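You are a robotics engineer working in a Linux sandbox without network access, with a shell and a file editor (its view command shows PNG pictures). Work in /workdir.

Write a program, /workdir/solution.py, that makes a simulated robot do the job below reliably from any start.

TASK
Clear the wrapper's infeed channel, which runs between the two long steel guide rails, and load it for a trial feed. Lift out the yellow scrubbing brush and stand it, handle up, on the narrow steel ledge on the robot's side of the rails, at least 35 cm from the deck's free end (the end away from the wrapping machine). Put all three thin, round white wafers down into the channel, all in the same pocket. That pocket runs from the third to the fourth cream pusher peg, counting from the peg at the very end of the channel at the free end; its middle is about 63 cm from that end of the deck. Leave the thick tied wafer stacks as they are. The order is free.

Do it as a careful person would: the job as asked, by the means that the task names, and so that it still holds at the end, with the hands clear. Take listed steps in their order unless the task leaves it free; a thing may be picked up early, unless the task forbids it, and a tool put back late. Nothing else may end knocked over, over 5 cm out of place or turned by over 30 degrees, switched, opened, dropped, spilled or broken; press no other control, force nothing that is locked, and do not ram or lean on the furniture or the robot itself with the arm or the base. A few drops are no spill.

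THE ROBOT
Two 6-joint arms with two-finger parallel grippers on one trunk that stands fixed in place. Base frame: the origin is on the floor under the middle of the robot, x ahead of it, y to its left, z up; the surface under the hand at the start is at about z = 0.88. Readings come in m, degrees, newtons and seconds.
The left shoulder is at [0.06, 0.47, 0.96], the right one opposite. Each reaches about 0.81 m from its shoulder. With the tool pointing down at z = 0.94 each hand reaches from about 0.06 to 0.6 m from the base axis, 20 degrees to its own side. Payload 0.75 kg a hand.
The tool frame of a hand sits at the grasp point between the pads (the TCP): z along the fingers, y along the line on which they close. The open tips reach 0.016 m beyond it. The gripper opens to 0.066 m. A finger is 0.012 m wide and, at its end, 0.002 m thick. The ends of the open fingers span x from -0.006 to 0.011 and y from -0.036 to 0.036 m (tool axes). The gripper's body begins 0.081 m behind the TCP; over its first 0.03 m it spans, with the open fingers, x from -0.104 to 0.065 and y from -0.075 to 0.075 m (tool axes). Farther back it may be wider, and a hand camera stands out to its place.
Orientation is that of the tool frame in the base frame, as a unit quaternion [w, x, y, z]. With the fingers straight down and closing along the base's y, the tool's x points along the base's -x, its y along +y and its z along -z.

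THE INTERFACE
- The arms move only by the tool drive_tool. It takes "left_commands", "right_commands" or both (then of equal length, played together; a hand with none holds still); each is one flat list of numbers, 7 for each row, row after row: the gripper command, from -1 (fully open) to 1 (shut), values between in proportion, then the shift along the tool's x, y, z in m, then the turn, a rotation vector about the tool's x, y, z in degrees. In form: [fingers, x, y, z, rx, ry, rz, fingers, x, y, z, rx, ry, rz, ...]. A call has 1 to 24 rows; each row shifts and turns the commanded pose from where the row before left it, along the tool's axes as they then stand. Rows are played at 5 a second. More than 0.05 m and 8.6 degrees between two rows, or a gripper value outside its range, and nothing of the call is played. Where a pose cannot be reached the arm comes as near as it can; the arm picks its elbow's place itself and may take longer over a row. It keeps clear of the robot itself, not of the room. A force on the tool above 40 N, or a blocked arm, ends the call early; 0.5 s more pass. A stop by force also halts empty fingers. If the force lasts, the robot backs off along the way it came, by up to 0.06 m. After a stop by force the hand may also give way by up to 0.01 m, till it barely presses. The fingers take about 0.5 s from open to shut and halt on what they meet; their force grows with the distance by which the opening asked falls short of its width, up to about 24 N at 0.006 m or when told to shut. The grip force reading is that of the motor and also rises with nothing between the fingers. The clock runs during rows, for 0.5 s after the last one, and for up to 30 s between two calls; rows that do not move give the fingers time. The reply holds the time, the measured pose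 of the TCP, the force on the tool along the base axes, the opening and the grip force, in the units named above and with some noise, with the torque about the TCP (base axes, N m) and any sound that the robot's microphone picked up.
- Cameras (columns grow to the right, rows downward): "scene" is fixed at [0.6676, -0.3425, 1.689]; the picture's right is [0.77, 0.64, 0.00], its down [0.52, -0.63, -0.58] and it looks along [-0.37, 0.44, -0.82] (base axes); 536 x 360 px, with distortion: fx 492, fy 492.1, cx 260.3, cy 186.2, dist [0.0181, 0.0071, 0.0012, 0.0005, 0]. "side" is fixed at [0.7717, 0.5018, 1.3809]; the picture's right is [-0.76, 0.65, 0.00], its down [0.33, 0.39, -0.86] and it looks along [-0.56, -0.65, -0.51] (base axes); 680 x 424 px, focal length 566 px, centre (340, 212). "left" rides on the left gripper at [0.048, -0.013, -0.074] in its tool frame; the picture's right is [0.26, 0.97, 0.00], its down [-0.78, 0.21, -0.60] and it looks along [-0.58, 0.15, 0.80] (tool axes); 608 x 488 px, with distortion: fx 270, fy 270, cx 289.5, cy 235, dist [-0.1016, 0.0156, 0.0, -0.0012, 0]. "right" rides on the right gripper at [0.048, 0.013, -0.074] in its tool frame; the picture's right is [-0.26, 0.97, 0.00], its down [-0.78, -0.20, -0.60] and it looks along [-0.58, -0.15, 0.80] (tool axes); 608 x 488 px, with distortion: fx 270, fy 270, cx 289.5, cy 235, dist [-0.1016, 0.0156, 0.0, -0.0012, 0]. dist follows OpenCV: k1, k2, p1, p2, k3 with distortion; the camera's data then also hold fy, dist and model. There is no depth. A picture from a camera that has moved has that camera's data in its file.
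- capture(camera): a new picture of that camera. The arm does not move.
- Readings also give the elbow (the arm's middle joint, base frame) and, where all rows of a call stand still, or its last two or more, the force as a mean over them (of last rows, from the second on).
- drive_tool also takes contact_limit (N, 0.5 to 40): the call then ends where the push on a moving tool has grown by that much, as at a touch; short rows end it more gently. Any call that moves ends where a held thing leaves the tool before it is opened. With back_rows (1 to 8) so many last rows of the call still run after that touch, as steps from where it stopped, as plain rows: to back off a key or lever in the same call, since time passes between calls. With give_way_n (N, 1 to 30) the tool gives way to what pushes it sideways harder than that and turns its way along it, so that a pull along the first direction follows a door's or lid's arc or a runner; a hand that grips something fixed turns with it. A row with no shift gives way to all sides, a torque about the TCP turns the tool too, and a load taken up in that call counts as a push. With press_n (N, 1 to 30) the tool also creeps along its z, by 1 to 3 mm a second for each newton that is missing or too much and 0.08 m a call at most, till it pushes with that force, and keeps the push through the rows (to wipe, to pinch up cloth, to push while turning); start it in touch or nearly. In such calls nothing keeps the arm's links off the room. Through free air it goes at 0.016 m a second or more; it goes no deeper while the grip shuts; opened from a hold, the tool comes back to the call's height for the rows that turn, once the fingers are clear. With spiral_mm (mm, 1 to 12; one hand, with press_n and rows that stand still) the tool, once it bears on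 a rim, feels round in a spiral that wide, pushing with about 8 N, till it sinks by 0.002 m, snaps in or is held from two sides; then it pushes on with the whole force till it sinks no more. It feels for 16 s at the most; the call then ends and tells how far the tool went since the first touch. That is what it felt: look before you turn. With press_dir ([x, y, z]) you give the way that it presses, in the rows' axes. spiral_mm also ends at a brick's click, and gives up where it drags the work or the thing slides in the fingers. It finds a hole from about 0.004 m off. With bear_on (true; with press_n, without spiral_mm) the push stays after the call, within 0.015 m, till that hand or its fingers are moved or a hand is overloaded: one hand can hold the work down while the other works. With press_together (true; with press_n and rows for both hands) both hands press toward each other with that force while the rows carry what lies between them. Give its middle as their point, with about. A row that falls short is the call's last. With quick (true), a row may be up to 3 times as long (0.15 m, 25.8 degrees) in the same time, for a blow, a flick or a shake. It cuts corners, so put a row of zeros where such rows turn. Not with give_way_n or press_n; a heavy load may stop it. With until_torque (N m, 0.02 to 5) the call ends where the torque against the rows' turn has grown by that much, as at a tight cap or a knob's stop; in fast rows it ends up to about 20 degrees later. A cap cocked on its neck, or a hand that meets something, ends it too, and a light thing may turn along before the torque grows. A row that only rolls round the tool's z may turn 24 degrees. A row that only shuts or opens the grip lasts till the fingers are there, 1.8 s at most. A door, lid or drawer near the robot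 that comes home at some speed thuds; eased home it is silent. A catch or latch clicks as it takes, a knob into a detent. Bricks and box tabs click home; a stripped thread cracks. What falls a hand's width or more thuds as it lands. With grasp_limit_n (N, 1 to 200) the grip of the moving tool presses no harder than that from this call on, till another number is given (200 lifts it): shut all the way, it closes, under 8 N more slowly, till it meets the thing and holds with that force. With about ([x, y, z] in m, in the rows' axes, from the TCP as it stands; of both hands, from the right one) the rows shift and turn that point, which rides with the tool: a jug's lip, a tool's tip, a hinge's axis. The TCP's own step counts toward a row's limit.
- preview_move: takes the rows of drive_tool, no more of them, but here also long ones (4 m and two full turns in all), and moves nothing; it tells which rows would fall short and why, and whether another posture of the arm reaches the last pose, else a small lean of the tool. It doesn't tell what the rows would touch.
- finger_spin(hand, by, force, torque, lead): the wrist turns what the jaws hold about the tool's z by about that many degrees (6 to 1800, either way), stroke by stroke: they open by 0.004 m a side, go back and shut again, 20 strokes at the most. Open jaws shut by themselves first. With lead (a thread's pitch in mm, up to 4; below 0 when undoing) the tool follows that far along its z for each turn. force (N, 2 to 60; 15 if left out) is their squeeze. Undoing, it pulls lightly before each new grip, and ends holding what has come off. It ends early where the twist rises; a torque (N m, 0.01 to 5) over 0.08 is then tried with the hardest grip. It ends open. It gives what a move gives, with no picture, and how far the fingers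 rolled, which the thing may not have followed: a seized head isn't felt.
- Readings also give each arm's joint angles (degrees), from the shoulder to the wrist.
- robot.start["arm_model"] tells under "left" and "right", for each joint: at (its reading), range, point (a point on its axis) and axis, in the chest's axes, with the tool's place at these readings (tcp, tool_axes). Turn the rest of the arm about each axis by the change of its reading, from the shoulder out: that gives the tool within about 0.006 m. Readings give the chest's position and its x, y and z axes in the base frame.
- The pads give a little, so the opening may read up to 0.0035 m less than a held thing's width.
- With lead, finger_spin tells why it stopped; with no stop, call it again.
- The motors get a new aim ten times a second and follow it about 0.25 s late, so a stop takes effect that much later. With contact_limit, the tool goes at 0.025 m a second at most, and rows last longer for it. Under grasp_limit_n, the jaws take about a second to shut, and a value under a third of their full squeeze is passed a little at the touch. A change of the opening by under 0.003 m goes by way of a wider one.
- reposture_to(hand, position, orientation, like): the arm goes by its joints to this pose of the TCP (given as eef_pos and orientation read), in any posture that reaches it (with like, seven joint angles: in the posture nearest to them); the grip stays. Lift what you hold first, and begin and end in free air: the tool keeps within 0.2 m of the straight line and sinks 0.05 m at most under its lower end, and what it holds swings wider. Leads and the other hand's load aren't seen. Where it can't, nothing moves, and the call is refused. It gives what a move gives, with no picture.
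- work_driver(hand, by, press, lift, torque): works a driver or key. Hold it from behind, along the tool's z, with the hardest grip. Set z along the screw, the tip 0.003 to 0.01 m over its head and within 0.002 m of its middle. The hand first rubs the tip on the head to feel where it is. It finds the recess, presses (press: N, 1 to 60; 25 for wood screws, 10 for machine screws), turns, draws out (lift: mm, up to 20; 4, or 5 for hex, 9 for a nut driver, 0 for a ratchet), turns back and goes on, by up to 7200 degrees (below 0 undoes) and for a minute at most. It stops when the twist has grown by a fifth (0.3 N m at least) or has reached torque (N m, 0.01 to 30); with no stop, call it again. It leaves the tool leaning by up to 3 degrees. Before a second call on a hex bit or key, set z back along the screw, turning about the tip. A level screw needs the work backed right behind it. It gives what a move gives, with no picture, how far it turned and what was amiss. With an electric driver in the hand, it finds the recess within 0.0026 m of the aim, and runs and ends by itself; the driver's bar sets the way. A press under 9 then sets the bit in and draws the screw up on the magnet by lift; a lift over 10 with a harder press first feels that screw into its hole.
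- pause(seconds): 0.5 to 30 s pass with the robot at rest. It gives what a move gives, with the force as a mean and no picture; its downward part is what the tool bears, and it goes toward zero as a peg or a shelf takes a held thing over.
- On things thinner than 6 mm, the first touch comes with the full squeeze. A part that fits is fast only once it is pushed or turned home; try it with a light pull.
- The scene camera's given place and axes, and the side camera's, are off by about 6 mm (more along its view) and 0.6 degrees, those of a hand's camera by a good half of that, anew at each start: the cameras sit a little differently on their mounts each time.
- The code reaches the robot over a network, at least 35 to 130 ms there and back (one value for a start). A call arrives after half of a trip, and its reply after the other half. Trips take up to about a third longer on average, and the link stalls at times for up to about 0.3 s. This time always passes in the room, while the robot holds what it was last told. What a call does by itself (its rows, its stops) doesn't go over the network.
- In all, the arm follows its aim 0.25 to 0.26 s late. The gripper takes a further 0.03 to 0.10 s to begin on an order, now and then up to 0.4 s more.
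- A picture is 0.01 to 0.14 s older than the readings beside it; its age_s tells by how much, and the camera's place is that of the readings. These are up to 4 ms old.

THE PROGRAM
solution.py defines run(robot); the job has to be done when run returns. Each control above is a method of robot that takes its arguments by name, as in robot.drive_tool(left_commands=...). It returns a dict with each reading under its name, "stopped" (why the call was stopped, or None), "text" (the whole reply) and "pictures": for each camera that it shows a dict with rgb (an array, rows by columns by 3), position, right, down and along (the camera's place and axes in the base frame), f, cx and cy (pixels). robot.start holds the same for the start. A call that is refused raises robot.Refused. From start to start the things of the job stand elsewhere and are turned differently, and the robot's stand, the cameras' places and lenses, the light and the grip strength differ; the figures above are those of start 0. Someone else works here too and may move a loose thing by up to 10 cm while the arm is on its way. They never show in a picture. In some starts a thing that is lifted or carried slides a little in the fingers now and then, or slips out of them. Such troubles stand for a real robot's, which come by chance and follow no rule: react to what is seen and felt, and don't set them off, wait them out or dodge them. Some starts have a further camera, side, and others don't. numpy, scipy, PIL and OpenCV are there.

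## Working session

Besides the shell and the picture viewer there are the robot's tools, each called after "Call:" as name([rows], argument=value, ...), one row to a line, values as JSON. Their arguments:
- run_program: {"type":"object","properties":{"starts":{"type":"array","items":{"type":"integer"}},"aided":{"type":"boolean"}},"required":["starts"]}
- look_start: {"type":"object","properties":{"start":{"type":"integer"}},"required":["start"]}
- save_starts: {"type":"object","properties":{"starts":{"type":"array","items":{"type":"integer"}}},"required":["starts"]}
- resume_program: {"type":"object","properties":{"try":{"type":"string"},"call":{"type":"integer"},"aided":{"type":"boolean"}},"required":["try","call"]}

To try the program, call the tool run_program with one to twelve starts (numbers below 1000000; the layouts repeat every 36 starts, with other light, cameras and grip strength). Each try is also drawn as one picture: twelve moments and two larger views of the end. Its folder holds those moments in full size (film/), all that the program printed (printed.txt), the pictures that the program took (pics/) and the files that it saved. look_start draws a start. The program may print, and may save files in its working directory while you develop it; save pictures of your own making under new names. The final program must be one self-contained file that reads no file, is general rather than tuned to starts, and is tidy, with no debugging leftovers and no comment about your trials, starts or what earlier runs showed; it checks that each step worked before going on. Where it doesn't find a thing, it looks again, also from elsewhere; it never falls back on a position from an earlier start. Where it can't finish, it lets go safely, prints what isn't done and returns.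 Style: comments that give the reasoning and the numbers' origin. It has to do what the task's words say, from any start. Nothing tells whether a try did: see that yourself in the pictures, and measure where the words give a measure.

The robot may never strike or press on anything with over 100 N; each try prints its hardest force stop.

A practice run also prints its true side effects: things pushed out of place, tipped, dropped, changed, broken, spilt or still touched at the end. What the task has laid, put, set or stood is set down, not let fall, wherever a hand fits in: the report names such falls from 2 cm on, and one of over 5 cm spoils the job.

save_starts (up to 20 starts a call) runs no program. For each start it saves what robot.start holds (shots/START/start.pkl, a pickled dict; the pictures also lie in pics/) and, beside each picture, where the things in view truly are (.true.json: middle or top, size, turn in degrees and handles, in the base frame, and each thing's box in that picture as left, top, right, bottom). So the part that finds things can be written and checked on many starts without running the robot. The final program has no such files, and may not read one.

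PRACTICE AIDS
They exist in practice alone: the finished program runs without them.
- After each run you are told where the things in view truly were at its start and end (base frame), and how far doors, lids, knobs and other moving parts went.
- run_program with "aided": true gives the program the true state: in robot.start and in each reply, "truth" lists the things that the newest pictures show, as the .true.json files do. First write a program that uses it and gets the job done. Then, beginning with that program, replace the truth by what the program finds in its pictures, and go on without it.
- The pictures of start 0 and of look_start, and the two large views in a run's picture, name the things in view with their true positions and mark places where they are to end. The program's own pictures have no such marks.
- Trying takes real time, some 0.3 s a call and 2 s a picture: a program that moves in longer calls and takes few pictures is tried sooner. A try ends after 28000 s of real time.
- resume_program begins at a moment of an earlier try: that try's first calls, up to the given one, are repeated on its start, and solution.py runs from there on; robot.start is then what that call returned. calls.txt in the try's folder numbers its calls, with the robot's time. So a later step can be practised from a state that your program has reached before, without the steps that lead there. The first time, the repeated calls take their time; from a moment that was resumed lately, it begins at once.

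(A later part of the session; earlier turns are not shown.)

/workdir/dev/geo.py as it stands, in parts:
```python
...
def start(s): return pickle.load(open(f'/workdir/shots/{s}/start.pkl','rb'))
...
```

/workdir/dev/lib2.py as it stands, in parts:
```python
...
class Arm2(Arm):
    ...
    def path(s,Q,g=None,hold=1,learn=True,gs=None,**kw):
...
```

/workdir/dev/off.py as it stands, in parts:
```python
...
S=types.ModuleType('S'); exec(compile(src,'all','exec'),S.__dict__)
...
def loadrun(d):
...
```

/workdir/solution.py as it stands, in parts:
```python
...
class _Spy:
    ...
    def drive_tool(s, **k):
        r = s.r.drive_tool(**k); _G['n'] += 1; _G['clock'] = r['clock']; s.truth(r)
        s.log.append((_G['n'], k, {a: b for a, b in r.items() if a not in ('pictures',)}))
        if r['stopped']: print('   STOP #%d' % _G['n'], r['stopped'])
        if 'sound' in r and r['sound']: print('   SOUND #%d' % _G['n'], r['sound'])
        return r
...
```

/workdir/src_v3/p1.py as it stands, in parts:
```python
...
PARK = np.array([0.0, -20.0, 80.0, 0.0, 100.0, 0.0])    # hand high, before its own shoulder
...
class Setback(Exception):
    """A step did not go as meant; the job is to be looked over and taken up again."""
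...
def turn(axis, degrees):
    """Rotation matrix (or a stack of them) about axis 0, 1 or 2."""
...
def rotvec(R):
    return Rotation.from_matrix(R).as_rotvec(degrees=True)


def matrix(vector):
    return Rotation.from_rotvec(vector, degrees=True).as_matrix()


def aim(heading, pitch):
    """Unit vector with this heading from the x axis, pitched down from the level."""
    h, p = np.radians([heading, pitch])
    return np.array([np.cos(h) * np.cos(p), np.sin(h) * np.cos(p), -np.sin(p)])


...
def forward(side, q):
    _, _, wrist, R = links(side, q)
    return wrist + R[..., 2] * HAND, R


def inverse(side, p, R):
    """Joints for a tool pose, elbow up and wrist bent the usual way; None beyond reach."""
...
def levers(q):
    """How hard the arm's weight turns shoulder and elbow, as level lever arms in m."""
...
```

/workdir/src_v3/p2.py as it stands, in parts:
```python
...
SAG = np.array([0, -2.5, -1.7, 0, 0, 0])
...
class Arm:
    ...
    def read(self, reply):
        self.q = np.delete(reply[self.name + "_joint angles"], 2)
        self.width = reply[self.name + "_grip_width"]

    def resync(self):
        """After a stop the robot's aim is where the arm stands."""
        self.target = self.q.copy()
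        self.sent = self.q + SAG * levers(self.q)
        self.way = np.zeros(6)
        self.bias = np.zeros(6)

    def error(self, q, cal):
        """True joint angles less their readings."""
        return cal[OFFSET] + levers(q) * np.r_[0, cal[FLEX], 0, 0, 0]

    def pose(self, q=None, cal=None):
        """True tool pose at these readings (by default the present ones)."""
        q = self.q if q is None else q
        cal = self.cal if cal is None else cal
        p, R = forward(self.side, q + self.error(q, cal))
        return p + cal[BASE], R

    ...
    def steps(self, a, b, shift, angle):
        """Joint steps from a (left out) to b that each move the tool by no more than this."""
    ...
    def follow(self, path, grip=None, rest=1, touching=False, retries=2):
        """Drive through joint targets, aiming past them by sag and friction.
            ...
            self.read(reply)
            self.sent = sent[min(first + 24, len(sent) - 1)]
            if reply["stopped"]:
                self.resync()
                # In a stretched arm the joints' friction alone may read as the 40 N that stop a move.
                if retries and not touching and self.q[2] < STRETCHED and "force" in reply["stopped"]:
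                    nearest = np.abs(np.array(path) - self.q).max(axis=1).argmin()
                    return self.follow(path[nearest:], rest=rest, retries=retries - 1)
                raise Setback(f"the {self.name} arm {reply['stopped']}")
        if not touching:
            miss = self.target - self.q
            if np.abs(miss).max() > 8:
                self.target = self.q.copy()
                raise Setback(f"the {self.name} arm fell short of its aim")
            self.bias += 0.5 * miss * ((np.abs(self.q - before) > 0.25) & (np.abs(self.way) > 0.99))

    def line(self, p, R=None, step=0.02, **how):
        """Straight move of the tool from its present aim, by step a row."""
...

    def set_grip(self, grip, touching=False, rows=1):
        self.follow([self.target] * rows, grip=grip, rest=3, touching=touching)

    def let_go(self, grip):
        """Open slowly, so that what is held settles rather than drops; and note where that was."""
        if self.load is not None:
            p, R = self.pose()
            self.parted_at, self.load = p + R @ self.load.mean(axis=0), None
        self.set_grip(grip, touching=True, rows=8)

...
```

```bash
cd /workdir; sed -n 238,248p runs/027_start574/calls.txt; cd dev; cat > t34.py <<'E'
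from off import *
# all grip-only calls that open from a hold: duration, force before/after, pose change
for d in sorted(glob.glob('/workdir/runs/027_*')):
    J,V,log=loadrun(d); prev=None
    for n,k,r in log:
        name=[x for x in k if x.endswith('commands')][0].split('_')[0]
        rows=np.reshape(k[name+'_commands'],(-1,7))
        if prev is not None and len(rows)==11 and np.abs(rows[:,1:]).max()<1e-6:
            print(d[-9:],n,'dt %.1f'%(r['clock']-prev['clock']),'g',rows[[0,-1],0].round(2),'F',prev[name+'_contact_force'],r[name+'_contact_force'],'dp',((np.array(r[name+'_eef_pos'])-prev[name+'_eef_pos'])*1000).round(1),'w',prev[name+'_grip_width'],r[name+'_grip_width'], 'q',np.delete(r[name+'_joint angles'],2))
        prev=r
E
python3 t34.py
```

```text
238 409.9 s drive_tool
239 410.9 s drive_tool
240 411.9 s drive_tool
241 414.1 s drive_tool
242 416.3 s drive_tool
243 419.3 s drive_tool
244 421.1 s drive_tool
245 423.4 s drive_tool
246 423.5 s capture
247 428.8 s drive_tool
248 432.9 s drive_tool
_start363 72 dt 3.2 g [ 0.82 -0.45] F [1.7, -0.1, 8.3] [-3.1, 0.8, 4.3] dp [-1.2  0.4 -3.3] w 0.0184 0.047 q [ -18.2    1.4  122.3   44.3   20.1 -142.7]
_start363 136 dt 2.9 g [ 0.85 -0.18] F [7.7, 0.4, 16.2] [-14.8, 4.9, -0.7] dp [ -1.9  -2.5 -12.9] w 0.0035 0.0389 q [  18.7   42.8   53.7   23.7   56.1 -128.8]
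_start363 215 dt 2.9 g [ 0.85 -0.18] F [-4.0, 5.0, 9.6] [-8.7, 3.3, 0.5] dp [ -1.9  -3.2 -12. ] w 0.003 0.0392 q [  18.5   42.3   53.8   23.7   56.7 -129.1]
_start363 280 dt 3.2 g [ 0.85 -0.18] F [0.7, 1.3, 5.1] [-6.3, 2.2, 0.7] dp [-0.3 -1.3 -4.1] w 0.0033 0.0386 q [  18.6   41.7   53.2   23.1   57.1 -128.2]
_start388 69 dt 2.8 g [ 0.82 -0.45] F [1.9, 1.8, 11.9] [-4.4, -0.5, 2.9] dp [-1.2  0.2 -5. ] w 0.0205 0.048 q [ -9.5   5.3 119.5  46.9  71.8  59.9]
_start388 121 dt 3.0 g [ 0.78 -0.73] F [-17.3, 10.9, 2.4] [-17.1, 8.0, -1.5] dp [-0.8 -2.2 -3.2] w 0.0035 0.0567 q [  26.4   39.    63.9   38.2   59.6 -157.5]
_start388 167 dt 3.0 g [ 0.78 -0.73] F [-13.8, 9.3, 2.4] [-12.3, 5.2, 1.0] dp [ 0.5 -1.  -2. ] w 0.0032 0.0573 q [  26.3   39.2   62.9   38.3   60.1 -157.4]
_start388 219 dt 2.9 g [ 0.78 -0.73] F [-16.7, 9.8, 2.5] [-12.4, 6.4, 0.2] dp [ 0.5 -1.1 -3.6] w 0.0035 0.0574 q [  26.2   38.6   63.2   38.1   60.3 -157.4]
_start391 99 dt 3.4 g [ 0.82 -0.45] F [-10.3, -2.1, 0.1] [-4.4, -0.3, 1.5] dp [0.2 0.9 1.1] w 0.0217 0.0475 q [ 19.    3.8 119.7  54.3  48.4  67.2]
_start391 151 dt 3.6 g [ 0.78 -0.73] F [-22.9, -14.1, -0.2] [14.2, 8.5, 3.5] dp [-0.3  0.3 -0.5] w 0.0037 0.0573 q [  32.    48.2   46.8   31.5   64.8 -148.4]
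_start391 205 dt 4.2 g [ 0.78 -0.73] F [-20.1, -13.6, -0.8] [-6.6, -4.5, 1.3] dp [ 1.   2.1 -0.2] w 0.0035 0.0568 q [  32.1   47.6   46.9   31.7   64.4 -147.8]
_start391 265 dt 3.2 g [ 0.78 -0.73] F [-17.0, -12.8, -0.6] [-12.4, -8.1, 0.0] dp [0.5 2.1 1. ] w 0.0031 0.0563 q [  32.4   47.2   46.7   31.2   64.5 -147.5]
_start393 70 dt 3.3 g [ 0.82 -0.45] F [-16.1, -6.2, 3.2] [-9.3, -2.5, -0.6] dp [-0.1  1.6 -2.7] w 0.02 0.0483 q [-15.6  -0.1 116.1  21.7  66.3  71.1]
_start393 133 dt 3.0 g [ 0.78 -0.73] F [4.3, -0.2, 6.3] [-3.4, -0.1, 1.2] dp [-1.   0.5 -3.6] w 0.0034 0.0569 q [  18.2   25.8   83.2   37.9   51.5 -154.5]
_start393 186 dt 3.2 g [ 0.78 -0.73] F [4.1, 0.0, 6.9] [5.5, -0.7, 4.6] dp [-0.5 -0.8 -3.6] w 0.0032 0.0572 q [  18.4   25.8   82.5   37.3   51.8 -153.7]
_start393 248 dt 3.1 g [ 0.78 -0.73] F [4.4, -1.0, 8.3] [1.6, 1.1, 4.8] dp [-0.3 -0.7 -5. ] w 0.0034 0.0566 q [  18.3   25.9   82.    37.5   52.3 -153.8]
_start395 70 dt 3.4 g [ 0.82 -0.45] F [-13.6, 2.3, 3.5] [-9.6, 1.1, -0.5] dp [ 0.1  0.4 -2.2] w 0.0218 0.0479 q [ 12.6  -5.2 132.   58.6  38.6  43.8]
_start395 147 dt 3.0 g [ 0.82 -0.45] F [-23.1, 18.2, 0.7] [-14.3, 10.5, 0.4] dp [ 0.3 -1.8 -3.4] w 0.0033 0.0482 q [  36.7   49.6   46.4   30.6   55.1 -150.6]
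_start395 187 dt 2.9 g [ 0.82 -0.45] F [-23.1, 19.3, 1.3] [-18.2, 13.7, -0.9] dp [ 0.2 -1.1 -4.9] w 0.0032 0.0482 q [  36.6   49.2   45.9   30.2   56.3 -149.8]
_start395 243 dt 3.2 g [ 0.82 -0.45] F [-24.0, 19.1, 0.4] [-13.9, 10.7, -0.6] dp [-0.2 -1.4 -4.4] w 0.0033 0.0485 q [  36.7   49.7   44.5   30.1   56.7 -149.4]
_start509 93 dt 3.0 g [ 0.82 -0.45] F [-13.5, 1.2, 1.4] [-10.0, 1.2, 1.8] dp [ 0.1 -0.8 -2.3] w 0.0211 0.0485 q [  4.4   3.2 118.7  53.9  31.2  51.5]
_start509 146 dt 2.8 g [0.89 0.09] F [-20.4, -7.6, -0.4] [-3.5, -2.2, 2.0] dp [-0.3  0.3 -3.6] w 0.0035 0.0301 q [  22.4   46.6   48.    24.3   54.8 -123.1]
_start509 195 dt 2.8 g [0.89 0.09] F [7.0, 1.2, 7.3] [-4.2, -1.3, 3.4] dp [ 0.1  0.5 -3.2] w 0.0033 0.0306 q [  22.3   46.7   47.    24.4   55.5 -123.3]
_start509 241 dt 2.8 g [0.89 0.09] F [5.4, 2.1, 7.6] [-1.4, 0.1, 3.7] dp [-0.4  0.6 -3.8] w 0.0031 0.0303 q [  22.2   46.7   45.9   24.1   56.8 -122.8]
_start536 68 dt 3.1 g [ 0.82 -0.45] F [1.3, 1.5, 9.3] [1.6, 2.3, 3.2] dp [-1.7 -0.1 -5.4] w 0.0201 0.0475 q [ -7.9   3.  127.6  86.1  37.6   1.7]
_start536 116 dt 3.1 g [0.95 0.64] F [3.8, -2.0, 5.8] [-27.2, 11.9, -1.7] dp [-0.1  0.2 -1.6] w 0.0033 0.012 q [  24.7   50.6   43.    31.4   52.  -136.6]
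_start536 163 dt 3.1 g [0.95 0.64] F [-25.4, 12.8, -1.9] [-17.1, 7.5, 0.8] dp [ 0.5 -0.4  0.2] w 0.0035 0.0118 q [  24.9   50.5   42.6   30.8   52.6 -136.5]
_start536 222 dt 3.0 g [0.95 0.64] F [-24.6, 12.5, 0.6] [-26.1, 12.7, -2.5] dp [ 0.4 -1.1 -1.6] w 0.0032 0.0124 q [  24.8   50.4   42.4   30.9   53.1 -136.2]
_start574 64 dt 4.1 g [ 0.82 -0.45] F [-12.0, -7.6, 2.0] [3.1, 1.2, 1.0] dp [0.4 0.2 0.4] w 0.0181 0.0483 q [-23.4  13.7 107.9  61.6  43.4  15.1]
_start574 129 dt 3.9 g [0.92 0.36] F [6.4, 0.1, 10.6] [-5.1, 2.3, -2.3] dp [ 0.2  0.3 -0.1] w 0.0036 0.0216 q [  17.4   45.4   49.9    8.7   48.8 -106.6]
_start574 190 dt 3.8 g [0.92 0.36] F [-19.7, 8.1, 0.9] [-6.9, 1.7, -1.6] dp [-0.3 -1.2  0.7] w 0.0035 0.0206 q [  17.3   45.    50.1    9.7   49.2 -107.4]
_start574 242 dt 2.2 g [0.92 0.36] F [5.0, 1.7, 19.8] [1.3, 0.7, 1.4] dp [-0.7 -0.2  0.7] w 0.0044 0.0044 q [  17.3   45.    47.9    9.3   51.2 -106. ]
_start617 79 dt 3.1 g [ 0.82 -0.45] F [3.2, 1.3, 5.4] [2.1, -2.4, 3.2] dp [-0.2 -2.4 -2.5] w 0.0205 0.0474 q [  4.3   3.7 117.6  53.6  31.1  51.9]
_start617 139 dt 3.0 g [0.89 0.09] F [-28.7, -15.3, 3.8] [-18.6, -9.6, -1.9] dp [ 0.9  1.9 -9.8] w 0.0033 0.0304 q [  24.3   46.2   49.2   16.5   51.4 -108.7]
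_start617 188 dt 2.8 g [0.89 0.09] F [4.4, 1.5, 5.8] [-0.6, -0.8, 3.4] dp [-1.5  1.  -5.5] w 0.0032 0.0301 q [  24.4   45.6   49.7   16.7   51.3 -109.2]
_start617 245 dt 3.2 g [0.89 0.09] F [4.7, 0.9, 5.3] [-10.1, -5.9, -0.1] dp [-0.2  0.3 -3.5] w 0.0032 0.0303 q [  24.5   45.7   48.4   16.    52.4 -108.7]
_start730 68 dt 3.0 g [ 0.82 -0.45] F [-12.4, -5.6, 2.1] [-8.2, -3.0, 1.1] dp [-0.4  1.2 -1. ] w 0.02 0.0481 q [-16.9   4.1 119.6  58.5  42.7  22.2]
_start730 127 dt 2.8 g [0.89 0.09] F [3.3, -0.4, 7.1] [-4.2, 1.4, 2.6] dp [-0.8 -0.8 -3.4] w 0.0034 0.0303 q [  19.8   44.1   53.    20.3   56.7 -128.1]
_start730 201 dt 2.8 g [0.89 0.09] F [4.3, -1.2, 8.1] [-4.7, 2.7, 2.5] dp [-1.1 -1.1 -5.6] w 0.0034 0.0303 q [  19.8   44.5   52.1   20.1   57.2 -128.1]
_start730 253 dt 3.3 g [0.89 0.09] F [4.5, -0.3, 7.2] [2.1, 0.0, 5.7] dp [-0.7 -0.7 -3.1] w 0.0037 0.0302 q [  19.8   44.    51.5   19.9   58.3 -127.6]
_start851 71 dt 3.4 g [ 0.82 -0.45] F [-10.5, -2.0, 2.9] [-11.8, -4.8, -1.5] dp [-0.9  1.1 -2.3] w 0.022 0.0478 q [-15.5   8.7 113.6  45.3  67.3  41.4]
_start851 154 dt 3.0 g [ 0.78 -0.73] F [-8.6, 3.6, 3.6] [5.7, -1.3, 4.0] dp [-0.2 -1.4 -2.2] w 0.0034 0.0567 q [  21.1   42.9   56.5   35.6   62.4 -167.1]
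_start851 213 dt 2.9 g [ 0.78 -0.73] F [2.3, 1.1, 5.7] [-5.6, 1.5, 1.1] dp [ 0.  -0.4 -3.2] w 0.0031 0.0565 q [  21.    42.7   56.2   35.2   62.8 -167. ]
_start851 268 dt 4.2 g [ 0.78 -0.73] F [3.9, -0.7, 5.3] [2.7, -0.6, 3.8] dp [-0.6 -0.1 -5. ] w 0.0035 0.0571 q [  21.    42.2   56.7   35.6   62.9 -166.9]
_start968 68 dt 3.2 g [ 0.82 -0.45] F [-13.0, -3.6, 3.5] [-11.8, -2.9, -0.6] dp [ 0.   1.9 -2.5] w 0.0207 0.0475 q [ -9.    6.9 117.7  66.   46.7  27.6]
_start968 118 dt 3.2 g [0.95 0.64] F [-20.7, 10.2, 0.4] [-26.3, 10.9, -2.3] dp [ 1.2 -1.4 -0.5] w 0.0031 0.0118 q [  24.5   50.1   44.    31.9   51.7 -137.2]
_start968 156 dt 3.0 g [0.95 0.64] F [-15.1, 7.5, 0.9] [-23.9, 10.4, -3.7] dp [-0.4 -1.3 -4.4] w 0.0034 0.0121 q [  24.8   50.1   43.5   31.4   52.  -136.6]
_start968 223 dt 3.0 g [0.95 0.64] F [-24.7, 11.9, -0.4] [-7.5, 3.1, 0.0] dp [ 1.  -1.6 -2.1] w 0.0034 0.0124 q [  24.9   50.4   42.6   31.5   52.7 -136.4]
```

```bash
cd /workdir; cat src/p1.py src/p2.py > solution.py; cat >> solution.py <<'E'

def run(robot):
    np.set_printoptions(precision=1, suppress=True, linewidth=200)
    def rd(r): return np.delete(r['left_joint angles'], 2)
    q0 = rd(robot.start); print('start', q0, robot.start['text'].count('reach'))
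    hyp = dict(old=np.array([18.1, 45.9, 48.1, 8.9, 50.5, -106.8]), actual=q0, resync=q0 + SAG * levers(q0))
    P = {k: forward(1, v) for k, v in hyp.items()}
    R0 = forward(1, q0)[1]
    def go(rows, tag):
        r = robot.drive_tool(left_commands=[float(v) for row in rows for v in row])
        print(tag, 'q', rd(r), 'z %.4f' % r['left_eef_pos'][2], 'w', r['left_grip_width'], 'F', r['left_contact_force'], r['stopped'], [l for l in r['text'].split('\n') if 'reach' in l])
        for k, (p, R) in P.items():
            for row in rows: p = p + R @ np.array(row[1:4]); R = R @ matrix(row[4:])
            P[k] = p, R
            print('    ', k, 'dq', rd(r) - inverse(1, p, R), 'dp', (np.array(r['left_eef_pos']) - p) * 1000, 'drot', rotvec(R.T @ forward(1, rd(r))[1]))
    def w(v, n, g=0.92): return [[g, *(R0.T @ np.array(v) / n), 0, 0, 0]] * n + [[g, 0, 0, 0, 0, 0, 0]] * 2
    go(w([0, 0, 0], 1), 'still')
    go(w([0, 0, 0.02], 4), 'up20')
    go(w([0, 0, 0.02], 4), 'up20')
    go(w([-0.04, 0, 0.06], 6), 'up60')
    go(w([0, 0, -0.05], 6), 'down')
    go(w([0, 0, 0.05], 6), 'up')
E
grep -n "574" runs/027_start574/calls.txt | head -3; head -3 runs/027_start574/calls.txt
```

```text
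1 2.0 s drive_tool
2 6.2 s drive_tool
3 6.4 s capture
```

Call:
resume_program(try="027_start574", call=242)

```text
start 574: the program ran to its end; ended at 428 s after 6 calls; force stops 0; side effects: wafer is still touched; picture: runs/028_start574/film.png
truly, at the start (base frame, m): scrubbing brush middle [0.7, 0.272, 0.922], turned 90.0 degrees; rear ledge top [0.505, 0.57, 0.88], turned 90.0 degrees; single sago wafer middle [0.46, 0.301, 0.882], turned -97.0 degrees; single sago wafer middle [0.542, 0.053, 0.882], turned 87.0 degrees; single sago wafer middle [0.472, -0.057, 0.882], turned 119.0 degrees; chain pusher middle [0.7, 0.385, 0.882], slid to -0.0 (shut -0.104, open 0.004)
truly, at the end (base frame, m): scrubbing brush middle [0.535, 0.548, 0.922], turned 92.0 degrees; rear ledge top [0.505, 0.57, 0.88], turned 90.0 degrees; single sago wafer middle [0.696, 0.243, 0.887], turned -134.0 degrees; tail feed pocket top [0.7, 0.277, 0.88], turned 90.0 degrees; single sago wafer middle [0.702, 0.247, 0.882], turned 44.0 degrees; single sago wafer middle [0.667, 0.236, 0.972], turned 90.0 degrees; chain pusher middle [0.7, 0.17, 0.882], slid to -0.0 (shut -0.104, open 0.004); chain pusher middle [0.7, 0.385, 0.882], slid to -0.0 (shut -0.104, open 0.004); chain carrier middle [0.696, 0.288, 0.794], slid to 0.0 (shut -0.578, open 1.534); chain carrier middle [0.696, 0.17, 0.794], slid to 0.0 (shut -0.46, open 1.653); chain carrier middle [0.696, 0.385, 0.794], slid to 0.0 (shut -0.675, open 1.438); long tied wafer stack middle [0.9, 0.23, 0.917], turned 102.0 degrees; chain carrier middle [0.696, 0.073, 0.794], slid to 0.0 (shut -0.363, open 1.749); chain pusher middle [0.7, 0.073, 0.782], slid to -0.0 (shut -0.004, open 0.104); long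 tied wafer stack middle [0.89, 0.06, 0.917], turned 84.0 degrees; chain pusher middle [0.7, -0.045, 0.882], slid to -0.0 (shut -0.104, open 0.004)
truly, parts that move: chain pusher slides from -104 (shut) to 4 (open) mm: -0 at the start, -0 to -0 on the way, -0 at the end; chain carrier slides from -793 (shut) to 1320 (open) mm: 0 at the start, 0 to 0 on the way, 0 at the end; sliding guide rail slides from 0 (shut) to 30 (open) mm: 0 at the start, 0 to 0 on the way, 0 at the end; chain carrier slides from -890 (shut) to 1223 (open) mm: 0 at the start, 0 to 0 on the way, 0 at the end; chain carrier slides from -460 (shut) to 1653 (open) mm: 0 at the start, 0 to 0 on the way, 0 at the end; chain carrier slides from -363 (shut) to 1749 (open) mm: 0 at the start, 0 to 0 on the way, 0 at the end; chain pusher slides from -4 (shut) to 104 (open) mm: -0 at the start, -0 to -0 on the way, -0 at the end; chain carrier slides from -244 (shut) to 1868 (open) mm: 0 at the start, 0 to 0 on the way, 0 at the end
start [  17.3   45.    47.9    9.3   51.2 -106. ] 1
still q [  17.3   45.    47.9    9.3   51.2 -106. ] z 0.9552 w 0.0046 F [0.7, -0.2, 1.0] None []
     old dq [-0.8 -0.9 -0.2  0.4  0.7  0.8] dp [ 1.2  8.1 11.2] drot [-0.5  0.2 -1.6]
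     actual dq [-0.  0. -0.  0.  0. -0.] dp [-0.4  0.2  0.4] drot [0. 0. 0.]
     resync dq [0.  1.8 0.6 0.  0.  0. ] dp [ -1.8   0.6 -25. ] drot [ 2.3 -0.4 -0.3]
up20 q [  17.9   44.8   51.9    9.2   46.8 -106. ] z 0.9375 w 0.0053 F [-5.7, 2.2, -2.0] None []
     old dq [-0.2 -0.9  7.2  0.7 -7.3  0.1] dp [ -1.2   3.3 -26.5] drot [-1.   0.5 -1.5]
     actual dq [ 0.6 -0.1  7.6  0.3 -8.1 -0.7] dp [ -2.8  -4.9 -37.3] drot [-0.5  0.3  0.1]
     resync dq [ 0.6  1.7  8.2  0.3 -8.1 -0.7] dp [ -3.4  -4.8 -62.7] drot [ 1.8 -0.1 -0.2]
up20 q [  18.    44.7   49.     8.6   50.9 -105.2] z 0.9517 w 0.0038 F [-14.9, 6.0, -6.6] None []
     old dq [-0.2 -1.2  8.6  0.6 -7.2  0.1] dp [ -3.2   4.2 -32.3] drot [ 0.2  0.2 -1.5]
     actual dq [ 0.7 -0.6  9.2  0.1 -8.1 -0.7] dp [ -4.8  -4.4 -43.1] drot [0.6 0.1 0.1]
     resync dq [ 0.7  1.3  9.8  0.1 -8.1 -0.7] dp [ -4.6  -4.5 -68.5] drot [ 3.  -0.4 -0.2]
up60 q [  19.2   34.4   56.9    7.3   53.3 -103.1] z 1.0055 w 0.0038 F [25.2, -7.1, 0.3] None []
     old dq [-0.3 -0.4  8.   0.4 -7.2  0.3] dp [  0.3   4.1 -38.5] drot [ 0.4  0.3 -1.5]
     actual dq [ 0.6  0.   9.1 -0.  -8.3 -0.5] dp [ -1.3  -4.5 -49.3] drot [0.9 0.1 0. ]
     resync dq [ 0.6  2.   9.3  0.  -8.1 -0.5] dp [  1.2  -5.3 -73.1] drot [ 3.2 -0.3 -0.3]
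down q [  19.3   34.5   64.6    8.1   45.1 -104.2] z 0.9663 w 0.0038 F [18.6, -6.0, 4.2] None []
     old dq [-0.2  0.1  5.5  0.3 -5.6  0.8] dp [ -1.4   4.  -27.8] drot [-0.1  0.4 -1.7]
     actual dq [ 0.7  0.8  6.  -0.1 -6.5  0. ] dp [ -3.   -3.8 -38.5] drot [ 0.4  0.3 -0.1]
     resync dq [ 0.7  2.7  6.3 -0.1 -6.4  0. ] dp [ -2.4  -4.  -62.3] drot [ 2.7 -0.2 -0.4]
up q [  19.4   34.2   57.9    7.1   53.4 -102.9] z 1.0001 w 0.0038 F [-1.4, 0.3, -9.5] None []
     old dq [-0.1 -0.6  9.   0.2 -7.1  0.5] dp [ -3.2   3.7 -43.9] drot [ 1.3  0.2 -1.5]
     actual dq [ 0.8 -0.2 10.1 -0.2 -8.2 -0.3] dp [ -4.8  -4.9 -54.7] drot [1.8 0.  0. ]
     resync dq [ 0.8  1.8 10.3 -0.2 -8.  -0.3] dp [ -2.3  -5.7 -78.5] drot [ 4.1 -0.4 -0.3]
```

```bash
cd /workdir; cat src/p1.py src/p2.py > solution.py; cat >> solution.py <<'E'

def run(robot):
    np.set_printoptions(precision=1, suppress=True, linewidth=200)
    def rd(r): return np.delete(r['left_joint angles'], 2)
    q0 = rd(robot.start)
    old = np.array([18.1, 45.9, 48.1, 8.9, 50.5, -106.8])
    P = dict(mix=(forward(1, old)[0], forward(1, q0 + SAG * levers(q0))[1]))
    R0 = forward(1, q0)[1]
    def show(r, tag):
        for k, (p, R) in P.items():
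            q = inverse(1, p, R)
            print(tag, 'q', rd(r), 'z %.4f' % r['left_eef_pos'][2], r['stopped'], 'reach' in r['text'], k, 'dq-sag', rd(r) + SAG * levers(rd(r)) - q)
    def go(rows, tag):
        r = robot.drive_tool(left_commands=[float(v) for row in rows for v in row])
        for k, (p, R) in P.items():
            for row in rows: p = p + R @ np.array(row[1:4]); R = R @ matrix(row[4:])
            P[k] = p, R
        show(r, tag)
    def w(v, n, g=0.92): return [[g, *(R0.T @ np.array(v) / n), 0, 0, 0]] * n + [[g, 0, 0, 0, 0, 0, 0]] * 2
    go(w([0, 0, 0.04], 4), 'up40')
    go(w([-0.06, 0.02, 0.08], 6), 'up60')
    go(w([0.03, -0.02, -0.03], 6), 'out')
    go(w([-0.03, 0.02, 0.03], 6), 'in')
    p, R = P['mix']; R = R @ turn(0, 3); P['mix'] = p, R
    r = robot.reposture_to(hand='left', position=[float(v) for v in p], orientation=[float(v) for v in np.roll(Rotation.from_matrix(R).as_quat(), 1)], like=[float(v) for v in np.insert(inverse(1, p, R), 2, 0)])
    show(r, 'repo'); print(r['clock'], r['left_contact_force'])
    go(w([0.03, -0.02, -0.03], 6), 'out')
    go(w([-0.03, 0.02, 0.03], 6), 'in')
    go(w([-0.2, 0.1, 0.05], 8), 'in')
    go(w([0.04, -0.02, -0.03], 6), 'out')
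E
```

```text
(no output)
```

Call:
resume_program(try="027_start574", call=242)

```text
start 574: the program ran to its end; ended at 435 s after 9 calls; force stops 0; side effects: wafer is still touched; picture: runs/029_start574/film.png
truly, at the start (base frame, m): scrubbing brush middle [0.7, 0.272, 0.922], turned 90.0 degrees; rear ledge top [0.505, 0.57, 0.88], turned 90.0 degrees; single sago wafer middle [0.46, 0.301, 0.882], turned -97.0 degrees; single sago wafer middle [0.542, 0.053, 0.882], turned 87.0 degrees; single sago wafer middle [0.472, -0.057, 0.882], turned 119.0 degrees; chain pusher middle [0.7, 0.385, 0.882], slid to -0.0 (shut -0.104, open 0.004)
truly, at the end (base frame, m): scrubbing brush middle [0.535, 0.548, 0.922], turned 92.0 degrees; rear ledge top [0.505, 0.57, 0.88], turned 90.0 degrees; single sago wafer middle [0.697, 0.244, 0.887], turned -137.0 degrees; tail feed pocket top [0.7, 0.277, 0.88], turned 90.0 degrees; single sago wafer middle [0.703, 0.247, 0.882], turned 44.0 degrees; single sago wafer middle [0.481, 0.336, 1.05], turned 88.0 degrees; chain pusher middle [0.7, 0.385, 0.882], slid to -0.0 (shut -0.104, open 0.004); chain pusher middle [0.7, 0.17, 0.882], slid to -0.0 (shut -0.104, open 0.004); chain carrier middle [0.696, 0.385, 0.794], slid to 0.0 (shut -0.675, open 1.438); chain carrier middle [0.696, 0.288, 0.794], slid to 0.0 (shut -0.578, open 1.534); chain carrier middle [0.696, 0.503, 0.794], slid to 0.0 (shut -0.793, open 1.32); chain pusher middle [0.7, 0.6, 0.882], slid to -0.0 (shut -0.104, open 0.004); chain carrier middle [0.696, 0.17, 0.794], slid to 0.0 (shut -0.46, open 1.653); fanned tied wafer stack middle [0.7, 0.654, 0.916], turned 90.0 degrees; chain carrier middle [0.696, 0.6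, 0.794], slid to 0.0 (shut -0.89, open 1.223)
truly, parts that move: chain pusher slides from -104 (shut) to 4 (open) mm: -0 at the start, -0 to -0 on the way, -0 at the end; chain carrier slides from -578 (shut) to 1534 (open) mm: 0 at the start, 0 to 0 on the way, 0 at the end; chain carrier slides from -460 (shut) to 1653 (open) mm: 0 at the start, 0 to 0 on the way, 0 at the end; chain carrier slides from -363 (shut) to 1749 (open) mm: 0 at the start, 0 to 0 on the way, 0 at the end; chain pusher slides from -4 (shut) to 104 (open) mm: -0 at the start, -0 to -0 on the way, -0 at the end; chain carrier slides from -244 (shut) to 1868 (open) mm: 0 at the start, 0 to 0 on the way, 0 at the end; chain carrier slides from -890 (shut) to 1223 (open) mm: 0 at the start, 0 to 0 on the way, 0 at the end; chain carrier slides from -675 (shut) to 1438 (open) mm: 0 at the start, 0 to 0 on the way, 0 at the end
up40 q [  17.8   44.9   48.8    8.7   51.3 -105.3] z 0.9494 None False mix dq-sag [-0.3  0.6  0.3  0.1  0.1 -0.4]
up60 q [  17.9   27.9   63.9    8.5   52.9 -104.9] z 1.0266 None False mix dq-sag [-0.2  1.5 -0.1  0.1 -0.4 -0.3]
out q [  18.9   34.6   55.     7.6   53.6 -103.5] z 1.0163 None False mix dq-sag [-0.3 -0.8  0.3  0.1  0.  -0.4]
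in q [  18.1   28.1   63.5    8.3   53.6 -104.6] z 1.0262 None False mix dq-sag [-0.   1.7 -0.5 -0.1  0.3 -0. ]
repo q [  18.1   28.    60.2    7.3   57.9 -103.8] z 1.0416 None False mix dq-sag [-0.2 -0.5  0.7  0.1 -0.7 -0.4]
425.8 [-14.8, 6.1, -7.9]
out q [  19.1   36.    51.     6.5   58.4 -102.6] z 1.0208 None False mix dq-sag [-0.2 -1.4  0.6  0.1 -0.4 -0.4]
in q [  18.6   29.6   59.     6.9   58.3 -103.3] z 1.0326 None False mix dq-sag [ 0.3  1.1 -0.5 -0.3 -0.3  0.1]
in q [  11.9  -15.3  105.    11.6   57.1 -111.5] z 1.1029 None False mix dq-sag [ 0.3  1.  -0.6 -0.3 -0.5  0.1]
out q [  13.5   -8.6  103.7   11.4   51.2 -111. ] z 1.0755 None False mix dq-sag [-0.2 -0.7  0.2  0.1 -0.  -0.4]
```

```bash
cd /workdir/dev; cat > t35.py <<'E'
from off import *
res=[]
for d in sorted(glob.glob('/workdir/runs/02[1-7]_*')):
    try: J,V,log=loadrun(d)
    except FileNotFoundError: continue
    st=J.robot.start; P={}; Q={}; F={}
    for a in J.arms:
        q=np.delete(st[a.name+'_joint angles'],2); P[a.name]=S.forward(a.side,q+S.SAG*S.levers(q)); Q[a.name]=q; F[a.name]=st
    for n,k,r in log:
        name=[x for x in k if x.endswith('commands')][0].split('_')[0]; side=1 if name=='left' else -1
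        p,R=P[name]; rows=np.reshape(k[name+'_commands'],(-1,7)); qa=np.delete(r[name+'_joint angles'],2)
        if np.abs(rows[:,1:]).max()<1e-6:
            q=Q[name]; p1,R1=S.forward(side,q+S.SAG*S.levers(q)); p2,R2=S.forward(side,qa+S.SAG*S.levers(qa))
            res.append((np.linalg.norm(S.rotvec(R.T@R1)).round(1),np.linalg.norm(S.rotvec(R.T@R2)).round(1),d[-12:],n,len(rows),rows[0,0].round(2),((p1-p)*1000).round(),((p2-p)*1000).round(),F[name][name+'_contact_force'],r[name+'_contact_force'],'reach' in r['text']))
        for row in rows: p=p+R@row[1:4]; R=R@S.matrix(row[4:])
        P[name]=p,R; Q[name]=qa; F[name]=r
        if r['stopped']: P[name]=S.forward(side,qa+S.SAG*S.levers(qa))
res.sort(key=lambda x:-x[0])
print(len(res))
for x in res[:22]: print(*x)
E
python3 t35.py
```

```text
226
3.1 3.2 027_start574 242 11 0.92 [ 4.  8. 35.] [ 3.  8. 36.] [5.0, 1.7, 19.8] [1.3, 0.7, 1.4] True
2.9 2.5 24_start1001 86 4 1.0 [ 4.  5. 24.] [ 3.  5. 22.] [-5.8, -0.1, 8.8] [11.2, 6.1, 13.5] False
2.4 1.5 24_start1001 254 11 0.75 [ 4. -0. 23.] [ 1.  1. 10.] [4.6, 0.3, 11.2] [-0.8, 0.5, 3.9] False
2.3 1.6 /021_start65 151 11 0.78 [ 6. -3. 23.] [ 4. -0. 13.] [-4.8, -5.3, 10.4] [-2.8, -1.8, 4.0] False
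2.3 1.6 24_start1001 199 11 0.75 [ 5. -0. 23.] [ 2.  1. 12.] [5.6, 0.7, 10.7] [-2.5, -1.1, 4.1] False
2.3 1.4 027_start363 136 11 0.85 [ 3.  1. 26.] [ 2. -2. 14.] [7.7, 0.4, 16.2] [-14.8, 4.9, -0.7] False
2.2 1.4 24_start1001 148 11 0.75 [ 5. -4. 23.] [ 2. -0. 12.] [0.3, -3.3, 11.7] [-4.0, -1.4, 2.7] False
2.2 1.2 027_start363 215 11 0.85 [ 3.  1. 27.] [ 1. -3. 14.] [-4.0, 5.0, 9.6] [-8.7, 3.3, 0.5] False
2.1 2.1 /021_start34 124 11 0.92 [ 3.  4. 29.] [ 2.  4. 29.] [4.6, 0.5, 16.0] [-8.8, 2.8, -2.9] False
2.1 1.4 /021_start65 264 11 0.78 [ 5. -2. 20.] [ 3. -1. 11.] [0.6, -0.1, 9.0] [-2.5, -2.4, 2.5] False
2.1 1.2 25_start1001 198 11 0.78 [ 2. -2. 19.] [ 1. -1.  9.] [-2.9, -4.0, 9.0] [-2.4, -1.5, 3.7] False
2.1 1.4 026_start370 162 11 0.89 [ 5.  1. 24.] [ 2. -2. 15.] [5.8, -0.7, 9.2] [1.2, -0.5, 4.3] False
2.0 1.2 /021_start29 238 11 0.78 [ 5. -3. 17.] [ 3. -3.  8.] [-0.2, -1.4, 6.7] [-6.8, -4.8, 1.5] False
2.0 1.6 026_start370 128 11 0.89 [ 4.  2. 24.] [ 3. -0. 15.] [-2.7, 2.9, 8.2] [2.3, -1.7, 4.2] False
2.0 1.4 026_start370 219 11 0.89 [ 3.  1. 24.] [ 2.  1. 15.] [-0.4, 1.2, 7.5] [7.7, -1.8, 5.8] False
2.0 1.5 027_start730 201 11 0.89 [ 2.  2. 17.] [ 1.  1. 11.] [4.3, -1.2, 8.1] [-4.7, 2.7, 2.5] False
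1.9 1.9 /021_start34 239 11 0.92 [ 3.  3. 20.] [ 3.  2. 20.] [3.4, 0.2, 8.5] [-11.1, 3.0, -3.4] False
1.9 1.2 /022_start23 350 11 0.78 [ 4.  6. 20.] [ 3.  5. 11.] [0.8, 0.5, 6.2] [-11.5, 4.9, -0.2] False
1.9 1.5 /025_start65 251 11 0.78 [ 0. -3. 15.] [-1. -2.  9.] [0.6, -0.6, 6.4] [-7.1, -3.4, 1.0] False
1.9 1.0 026_start367 176 11 0.89 [ 3.  4. 15.] [1. 3. 9.] [7.7, -1.9, 8.2] [-1.9, 0.8, 3.2] False
1.9 1.3 026_start381 176 11 0.75 [ 3. -4. 15.] [ 1. -2.  7.] [9.4, 1.9, 9.6] [-2.2, -0.5, 2.7] False
1.9 1.8 027_start574 190 11 0.92 [ 1.  3. 16.] [ 1.  2. 16.] [-19.7, 8.1, 0.9] [-6.9, 1.7, -1.6] False
```

```bash
cd /workdir; cat src/p1.py src/p2.py > solution.py; cat >> solution.py <<'E'

def run(robot):
    np.set_printoptions(precision=1, suppress=True, linewidth=200)
    def rd(r): return np.delete(r['left_joint angles'], 2)
    q0 = rd(robot.start)
    old = np.array([18.1, 45.9, 48.1, 8.9, 50.5, -106.8])
    P = dict(old=forward(1, old))
    R0 = forward(1, q0)[1]
    def show(r, tag):
        for k, (p, R) in P.items():
            q = inverse(1, p, R)
            print(tag, r['clock'], 'q', rd(r), 'z %.4f' % r['left_eef_pos'][2], 'w', r['left_grip_width'], r['left_contact_force'], r['stopped'], 'reach' in r['text'], k, 'dq-sag', rd(r) + SAG * levers(rd(r)) - q)
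    def go(rows, tag):
        r = robot.drive_tool(left_commands=[float(v) for row in rows for v in row])
        for k, (p, R) in P.items():
            for row in rows: p = p + R @ np.array(row[1:4]); R = R @ matrix(row[4:])
            P[k] = p, R
        show(r, tag)
    def w(v, n, g=0.3636): return [[g, *(R0.T @ np.array(v) / n), 0, 0, 0]] * n + [[g, 0, 0, 0, 0, 0, 0]] * 2
    rows = [[g, 0, 0, 0, 0, 0, 0] for g in np.r_[np.linspace(1, 0.3636, 9)[1:], [0.3636] * 3]]
    go([[1, *(R0.T @ [0, 0, 0.0005]), 0, 0, 0]] + rows, 'letgo')
    go(w([0, 0, 0.04], 2), 'up40')
    go(w([0, 0.03, 0.0], 6), 'out')
    go(w([-0.02, 0.02, 0.08], 6), 'up60')
    go(w([0.03, -0.02, -0.03], 6), 'out')
E
cd dev; cat > t36.py <<'E'
from off import *
res=[]
for d in sorted(glob.glob('/workdir/runs/02[1-7]_*')):
    try: J,V,log=loadrun(d)
    except FileNotFoundError: continue
    st=J.robot.start; P={}; Q={}; F={}
    for a in J.arms:
        q=np.delete(st[a.name+'_joint angles'],2); P[a.name]=S.forward(a.side,q+S.SAG*S.levers(q)); Q[a.name]=q; F[a.name]=st
    for n,k,r in log:
        name=[x for x in k if x.endswith('commands')][0].split('_')[0]; side=1 if name=='left' else -1
        p,R=P[name]; rows=np.reshape(k[name+'_commands'],(-1,7)); qa=np.delete(r[name+'_joint angles'],2)
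        q=Q[name]; p1,R1=S.forward(side,q+S.SAG*S.levers(q))
        if not (d.endswith('574') and n>242): res.append((np.linalg.norm(S.rotvec(R.T@R1)).round(1),d[-12:],n,len(rows),rows[0].round(4),'reach' in r['text']))
        for row in rows: p=p+R@row[1:4]; R=R@S.matrix(row[4:])
        P[name]=p,R; Q[name]=qa; F[name]=r
        if r['stopped']: P[name]=S.forward(side,qa+S.SAG*S.levers(qa))
res.sort(key=lambda x:-x[0])
np.set_printoptions(suppress=True,linewidth=200)
print(len(res), sum(x[0]>3 for x in res))
for x in res[:22]: print(*x)
E
python3 t36.py
```

```text
8813 7
4.1 026_start374 68 4 [ 1.      0.0028 -0.0055 -0.0039  0.5417  0.0802  0.2144] False
3.8 026_start374 67 4 [ 1.     -0.0007  0.0006  0.001  -0.0044  0.0047  0.0046] False
3.8 026_start386 62 24 [ 1.      0.008  -0.003  -0.0183  1.002  -0.5782  1.3242] False
3.5 026_start374 66 4 [ 1.     -0.0007  0.0006  0.001  -0.0045  0.0046  0.0047] False
3.3 24_start1001 217 12 [ 1.     -0.0037 -0.01   -0.0228  2.2067  0.9862 -0.5158] False
3.1 026_start374 65 4 [ 1.     -0.0007  0.0006  0.001  -0.0045  0.0046  0.0048] False
3.1 027_start574 242 11 [0.9205 0.     0.     0.     0.     0.     0.    ] True
3.0 24_start1001 220 9 [ 1.     -0.0002 -0.0091 -0.0237  2.178   0.8485 -0.1457] False
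3.0 24_start1001 234 2 [ 1.      0.0101  0.0021 -0.0226 -2.4438 -0.4815 -0.2901] False
2.9 /021_start65 227 12 [ 1.     -0.0032 -0.0097 -0.023   2.1269  1.1656 -0.5986] False
2.9 /021_start65 248 2 [ 1.     -0.0006  0.008  -0.0226 -1.4657 -1.975   0.0853] False
2.9 24_start1001 86 4 [1. 0. 0. 0. 0. 0. 0.] False
2.9 027_start574 222 2 [ 1.      0.0064 -0.0134 -0.0252  2.5964  0.0382  0.1292] False
2.8 24_start1001 75 9 [ 1.     -0.0038  0.0005 -0.0207 -1.5833 -1.5053  0.3359] False
2.8 24_start1001 134 9 [ 1.     -0.0016 -0.0017 -0.0163 -1.3994 -1.3987  0.3696] False
2.7 24_start1001 114 4 [ 1.      0.0044  0.0005 -0.0124 -1.1809 -1.5407  0.2124] False
2.7 026_start370 140 14 [ 1.     -0.0061  0.0157 -0.0247 -2.5358  0.3676  0.519 ] False
2.7 026_start380 229 2 [ 1.     -0.0008  0.0087 -0.024  -2.1119 -1.2356  0.2751] False
2.7 026_start380 236 6 [-1.     -0.001   0.0161  0.0063 -0.0144 -0.1569  0.5955] False
2.7 026_start384 221 6 [-1.     -0.0014  0.0163  0.0049 -0.1387 -0.534   0.1488] False
2.7 027_start363 160 15 [ 1.     -0.0028  0.0156 -0.0216 -2.3625  0.5995  0.5074] False
2.7 027_start363 261 3 [ 1.     -0.0062  0.0086 -0.0247 -2.4985  0.3707  0.126 ] False
```

Call:
resume_program(try="027_start574", call=241)

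```text
start 574: the program crashed; ended at 426 s after 5 calls; force stops 0; side effects: none; picture: runs/030_start574/film.png
truly, at the start (base frame, m): scrubbing brush middle [0.7, 0.272, 0.922], turned 90.0 degrees; rear ledge top [0.505, 0.57, 0.88], turned 90.0 degrees; single sago wafer middle [0.46, 0.301, 0.882], turned -97.0 degrees; single sago wafer middle [0.542, 0.053, 0.882], turned 87.0 degrees; single sago wafer middle [0.472, -0.057, 0.882], turned 119.0 degrees; chain pusher middle [0.7, 0.385, 0.882], slid to -0.0 (shut -0.104, open 0.004)
truly, at the end (base frame, m): scrubbing brush middle [0.535, 0.548, 0.922], turned 92.0 degrees; rear ledge top [0.505, 0.57, 0.88], turned 90.0 degrees; single sago wafer middle [0.7, 0.242, 0.887], turned -137.0 degrees; tail feed pocket top [0.7, 0.277, 0.88], turned 90.0 degrees; single sago wafer middle [0.703, 0.247, 0.882], turned 44.0 degrees; single sago wafer middle [0.697, 0.219, 0.891], turned 130.0 degrees; chain pusher middle [0.7, 0.17, 0.882], slid to -0.0 (shut -0.104, open 0.004); chain pusher middle [0.7, 0.385, 0.882], slid to -0.0 (shut -0.104, open 0.004); long tied wafer stack middle [0.9, 0.23, 0.917], turned 102.0 degrees; chain carrier middle [0.696, 0.17, 0.794], slid to 0.0 (shut -0.46, open 1.653); chain carrier middle [0.696, 0.385, 0.794], slid to 0.0 (shut -0.675, open 1.438); chain carrier middle [0.696, 0.073, 0.794], slid to 0.0 (shut -0.363, open 1.749); long tied wafer stack middle [0.89, 0.06, 0.917], turned 84.0 degrees; chain pusher middle [0.7, 0.073, 0.782], slid to -0.0 (shut -0.004, open 0.104); chain pusher middle [0.7, -0.045, 0.882], slid to -0.0 (shut -0.104, open 0.004); chain pusher middle [0.7, 0.6, 0.882], slid to -0.0 (shut -0.104, open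 0.004)
truly, parts that move: chain pusher slides from -104 (shut) to 4 (open) mm: -0 at the start, -0 to -0 on the way, -0 at the end; chain carrier slides from -793 (shut) to 1320 (open) mm: 0 at the start, 0 to 0 on the way, 0 at the end; sliding guide rail slides from 0 (shut) to 30 (open) mm: 0 at the start, 0 to 0 on the way, 0 at the end; chain carrier slides from -890 (shut) to 1223 (open) mm: 0 at the start, 0 to 0 on the way, 0 at the end; chain carrier slides from -460 (shut) to 1653 (open) mm: 0 at the start, 0 to 0 on the way, 0 at the end; chain carrier slides from -363 (shut) to 1749 (open) mm: 0 at the start, 0 to 0 on the way, 0 at the end; chain pusher slides from -4 (shut) to 104 (open) mm: -0 at the start, -0 to -0 on the way, -0 at the end; chain carrier slides from -244 (shut) to 1868 (open) mm: 0 at the start, 0 to 0 on the way, 0 at the end
letgo 417.3 q [  17.9   46.6   49.1    8.6   50.2 -106.9] z 0.9292 w 0.0209 [-10.3, 2.6, 1.3] None False old dq-sag [-0.2 -1.1  0.5 -0.3 -0.4 -0.1]
up40 418.8 q [  17.9   46.5   41.9    8.1   57.6 -105.7] z 0.9676 w 0.0209 [-27.9, 8.8, -6.0] None False old dq-sag [-0.2 -1.3  1.1  0.  -0.6 -0.3]
out 421.0 q [  15.1   46.3   46.1   10.1   56.2 -109.6] z 0.9436 w 0.0209 [33.6, -9.8, 1.9] None False old dq-sag [-0.   1.4  0.  -0.2 -0.1 -0.3]
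up60 423.2 q [  13.6   41.2   40.4   10.1   67.4 -109.3] z 1.0224 w 0.0209 [-3.0, -0.5, -9.1] None False old dq-sag [ 0.   1.2  1.1 -0.1 -0.6 -0.6]
Traceback (most recent call last):
  File "solution.py", line 474, in run
    go(w([0.03, -0.02, -0.03], 6), 'out')
    ~~^^^^^^^^^^^^^^^^^^^^^^^^^^^^^^^^^^^
  File "solution.py", line 467, in go
    show(r, tag)
    ~~~~^^^^^^^^
  File "solution.py", line 461, in show
    print(tag, r['clock'], 'q', rd(r), 'z %.4f' % r['left_eef_pos'][2], 'w', r['left_grip_width'], r['left_contact_force'], r['stopped'], 'reach' in r['text'], k, 'dq-sag', rd(r) + SAG * levers(rd(r)) - q)
                                                                                                                                                                             ~~~~~~~~~~~~~~~~~~~~~~~~~~~~^~~
TypeError: unsupported operand type(s) for -: 'float' and 'NoneType'
```

```bash
cd /workdir; python3 - <<'E'
import sys; sys.path.insert(0,'dev'); from ed import *
sub('p2','''    def error(self, q, cal):''','''    def reanchor(self):
        """Rows only shift the robot's aim; when that is no longer known, set it outright to where the arm stands."""
        self.resync()
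        p, R = forward(self.side, self.sent)
        orientation = np.roll(Rotation.from_matrix(R).as_quat(), 1)
        try:
            self.read(self.robot.reposture_to(hand=self.name, position=p.tolist(), orientation=orientation.tolist(),
                                              like=np.insert(self.sent, 2, 0.0).tolist()))
        except self.robot.Refused as refusal:
            print(f"The aim of the {self.name} arm could not be set:", refusal)

    def error(self, q, cal):''')
sub('p2','''                raise Setback(f"the {self.name} arm {reply['stopped']}")
''','''                raise Setback(f"the {self.name} arm {reply['stopped']}")
            if "out of reach" in reply["text"]:
                self.reanchor()
                raise Setback(f"the {self.name} arm could not take a pose")
''')
sub('p2','''                self.target = self.q.copy()
                raise Setback(f"the {self.name} arm fell short of its aim")''','''                self.reanchor()
                raise Setback(f"the {self.name} arm fell short of its aim")''')
sub('p2','''    def set_grip(self, grip, touching=False, rows=1):
''','''    def set_grip(self, grip, touching=False, rows=1):
        # The robot breaks off rows that stand still once a push has bent the tool 3 degrees off its aim.
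        easy = self.q + SAG * levers(self.q)
        strain = np.linalg.norm(rotvec(forward(self.side, self.sent)[1].T @ forward(self.side, easy)[1]))
        if strain > 2.5:
            self.bias += (easy - self.sent) * (1 - 2.0 / strain)
''')
E
cat src/p1.py src/p2.py > solution.py; cat >> solution.py <<'E'

def run(robot):
    np.set_printoptions(precision=1, suppress=True, linewidth=200)
    class A(Arm):
        def __init__(s):
            s.robot, s.name, s.side, s.cal, s.grip, s.load = robot, 'left', 1, np.zeros(17), 0.92, None
            s.read(robot.start); s.resync()
    a = A()
    def show(t): print(t, a.q, 'p', a.pose()[0] * 1000, 'aim', a.pose(a.target)[0] * 1000, 'w', a.width, 'miss', a.target - a.q)
    show('start'); a.reanchor(); show('anchored')
    a.let_go(0.3636); show('letgo')
    a.line(a.pose(a.target)[0] + [0, 0.03, 0.003], step=0.003, touching=True); show('out')
    a.line(a.pose(a.target)[0] + [-0.02, 0.02, 0.06], step=0.012); show('clear')
    a.follow(a.steps(a.target, PARK, 0.035, 7.5)); show('park')
E
```

```text
(no output)
```

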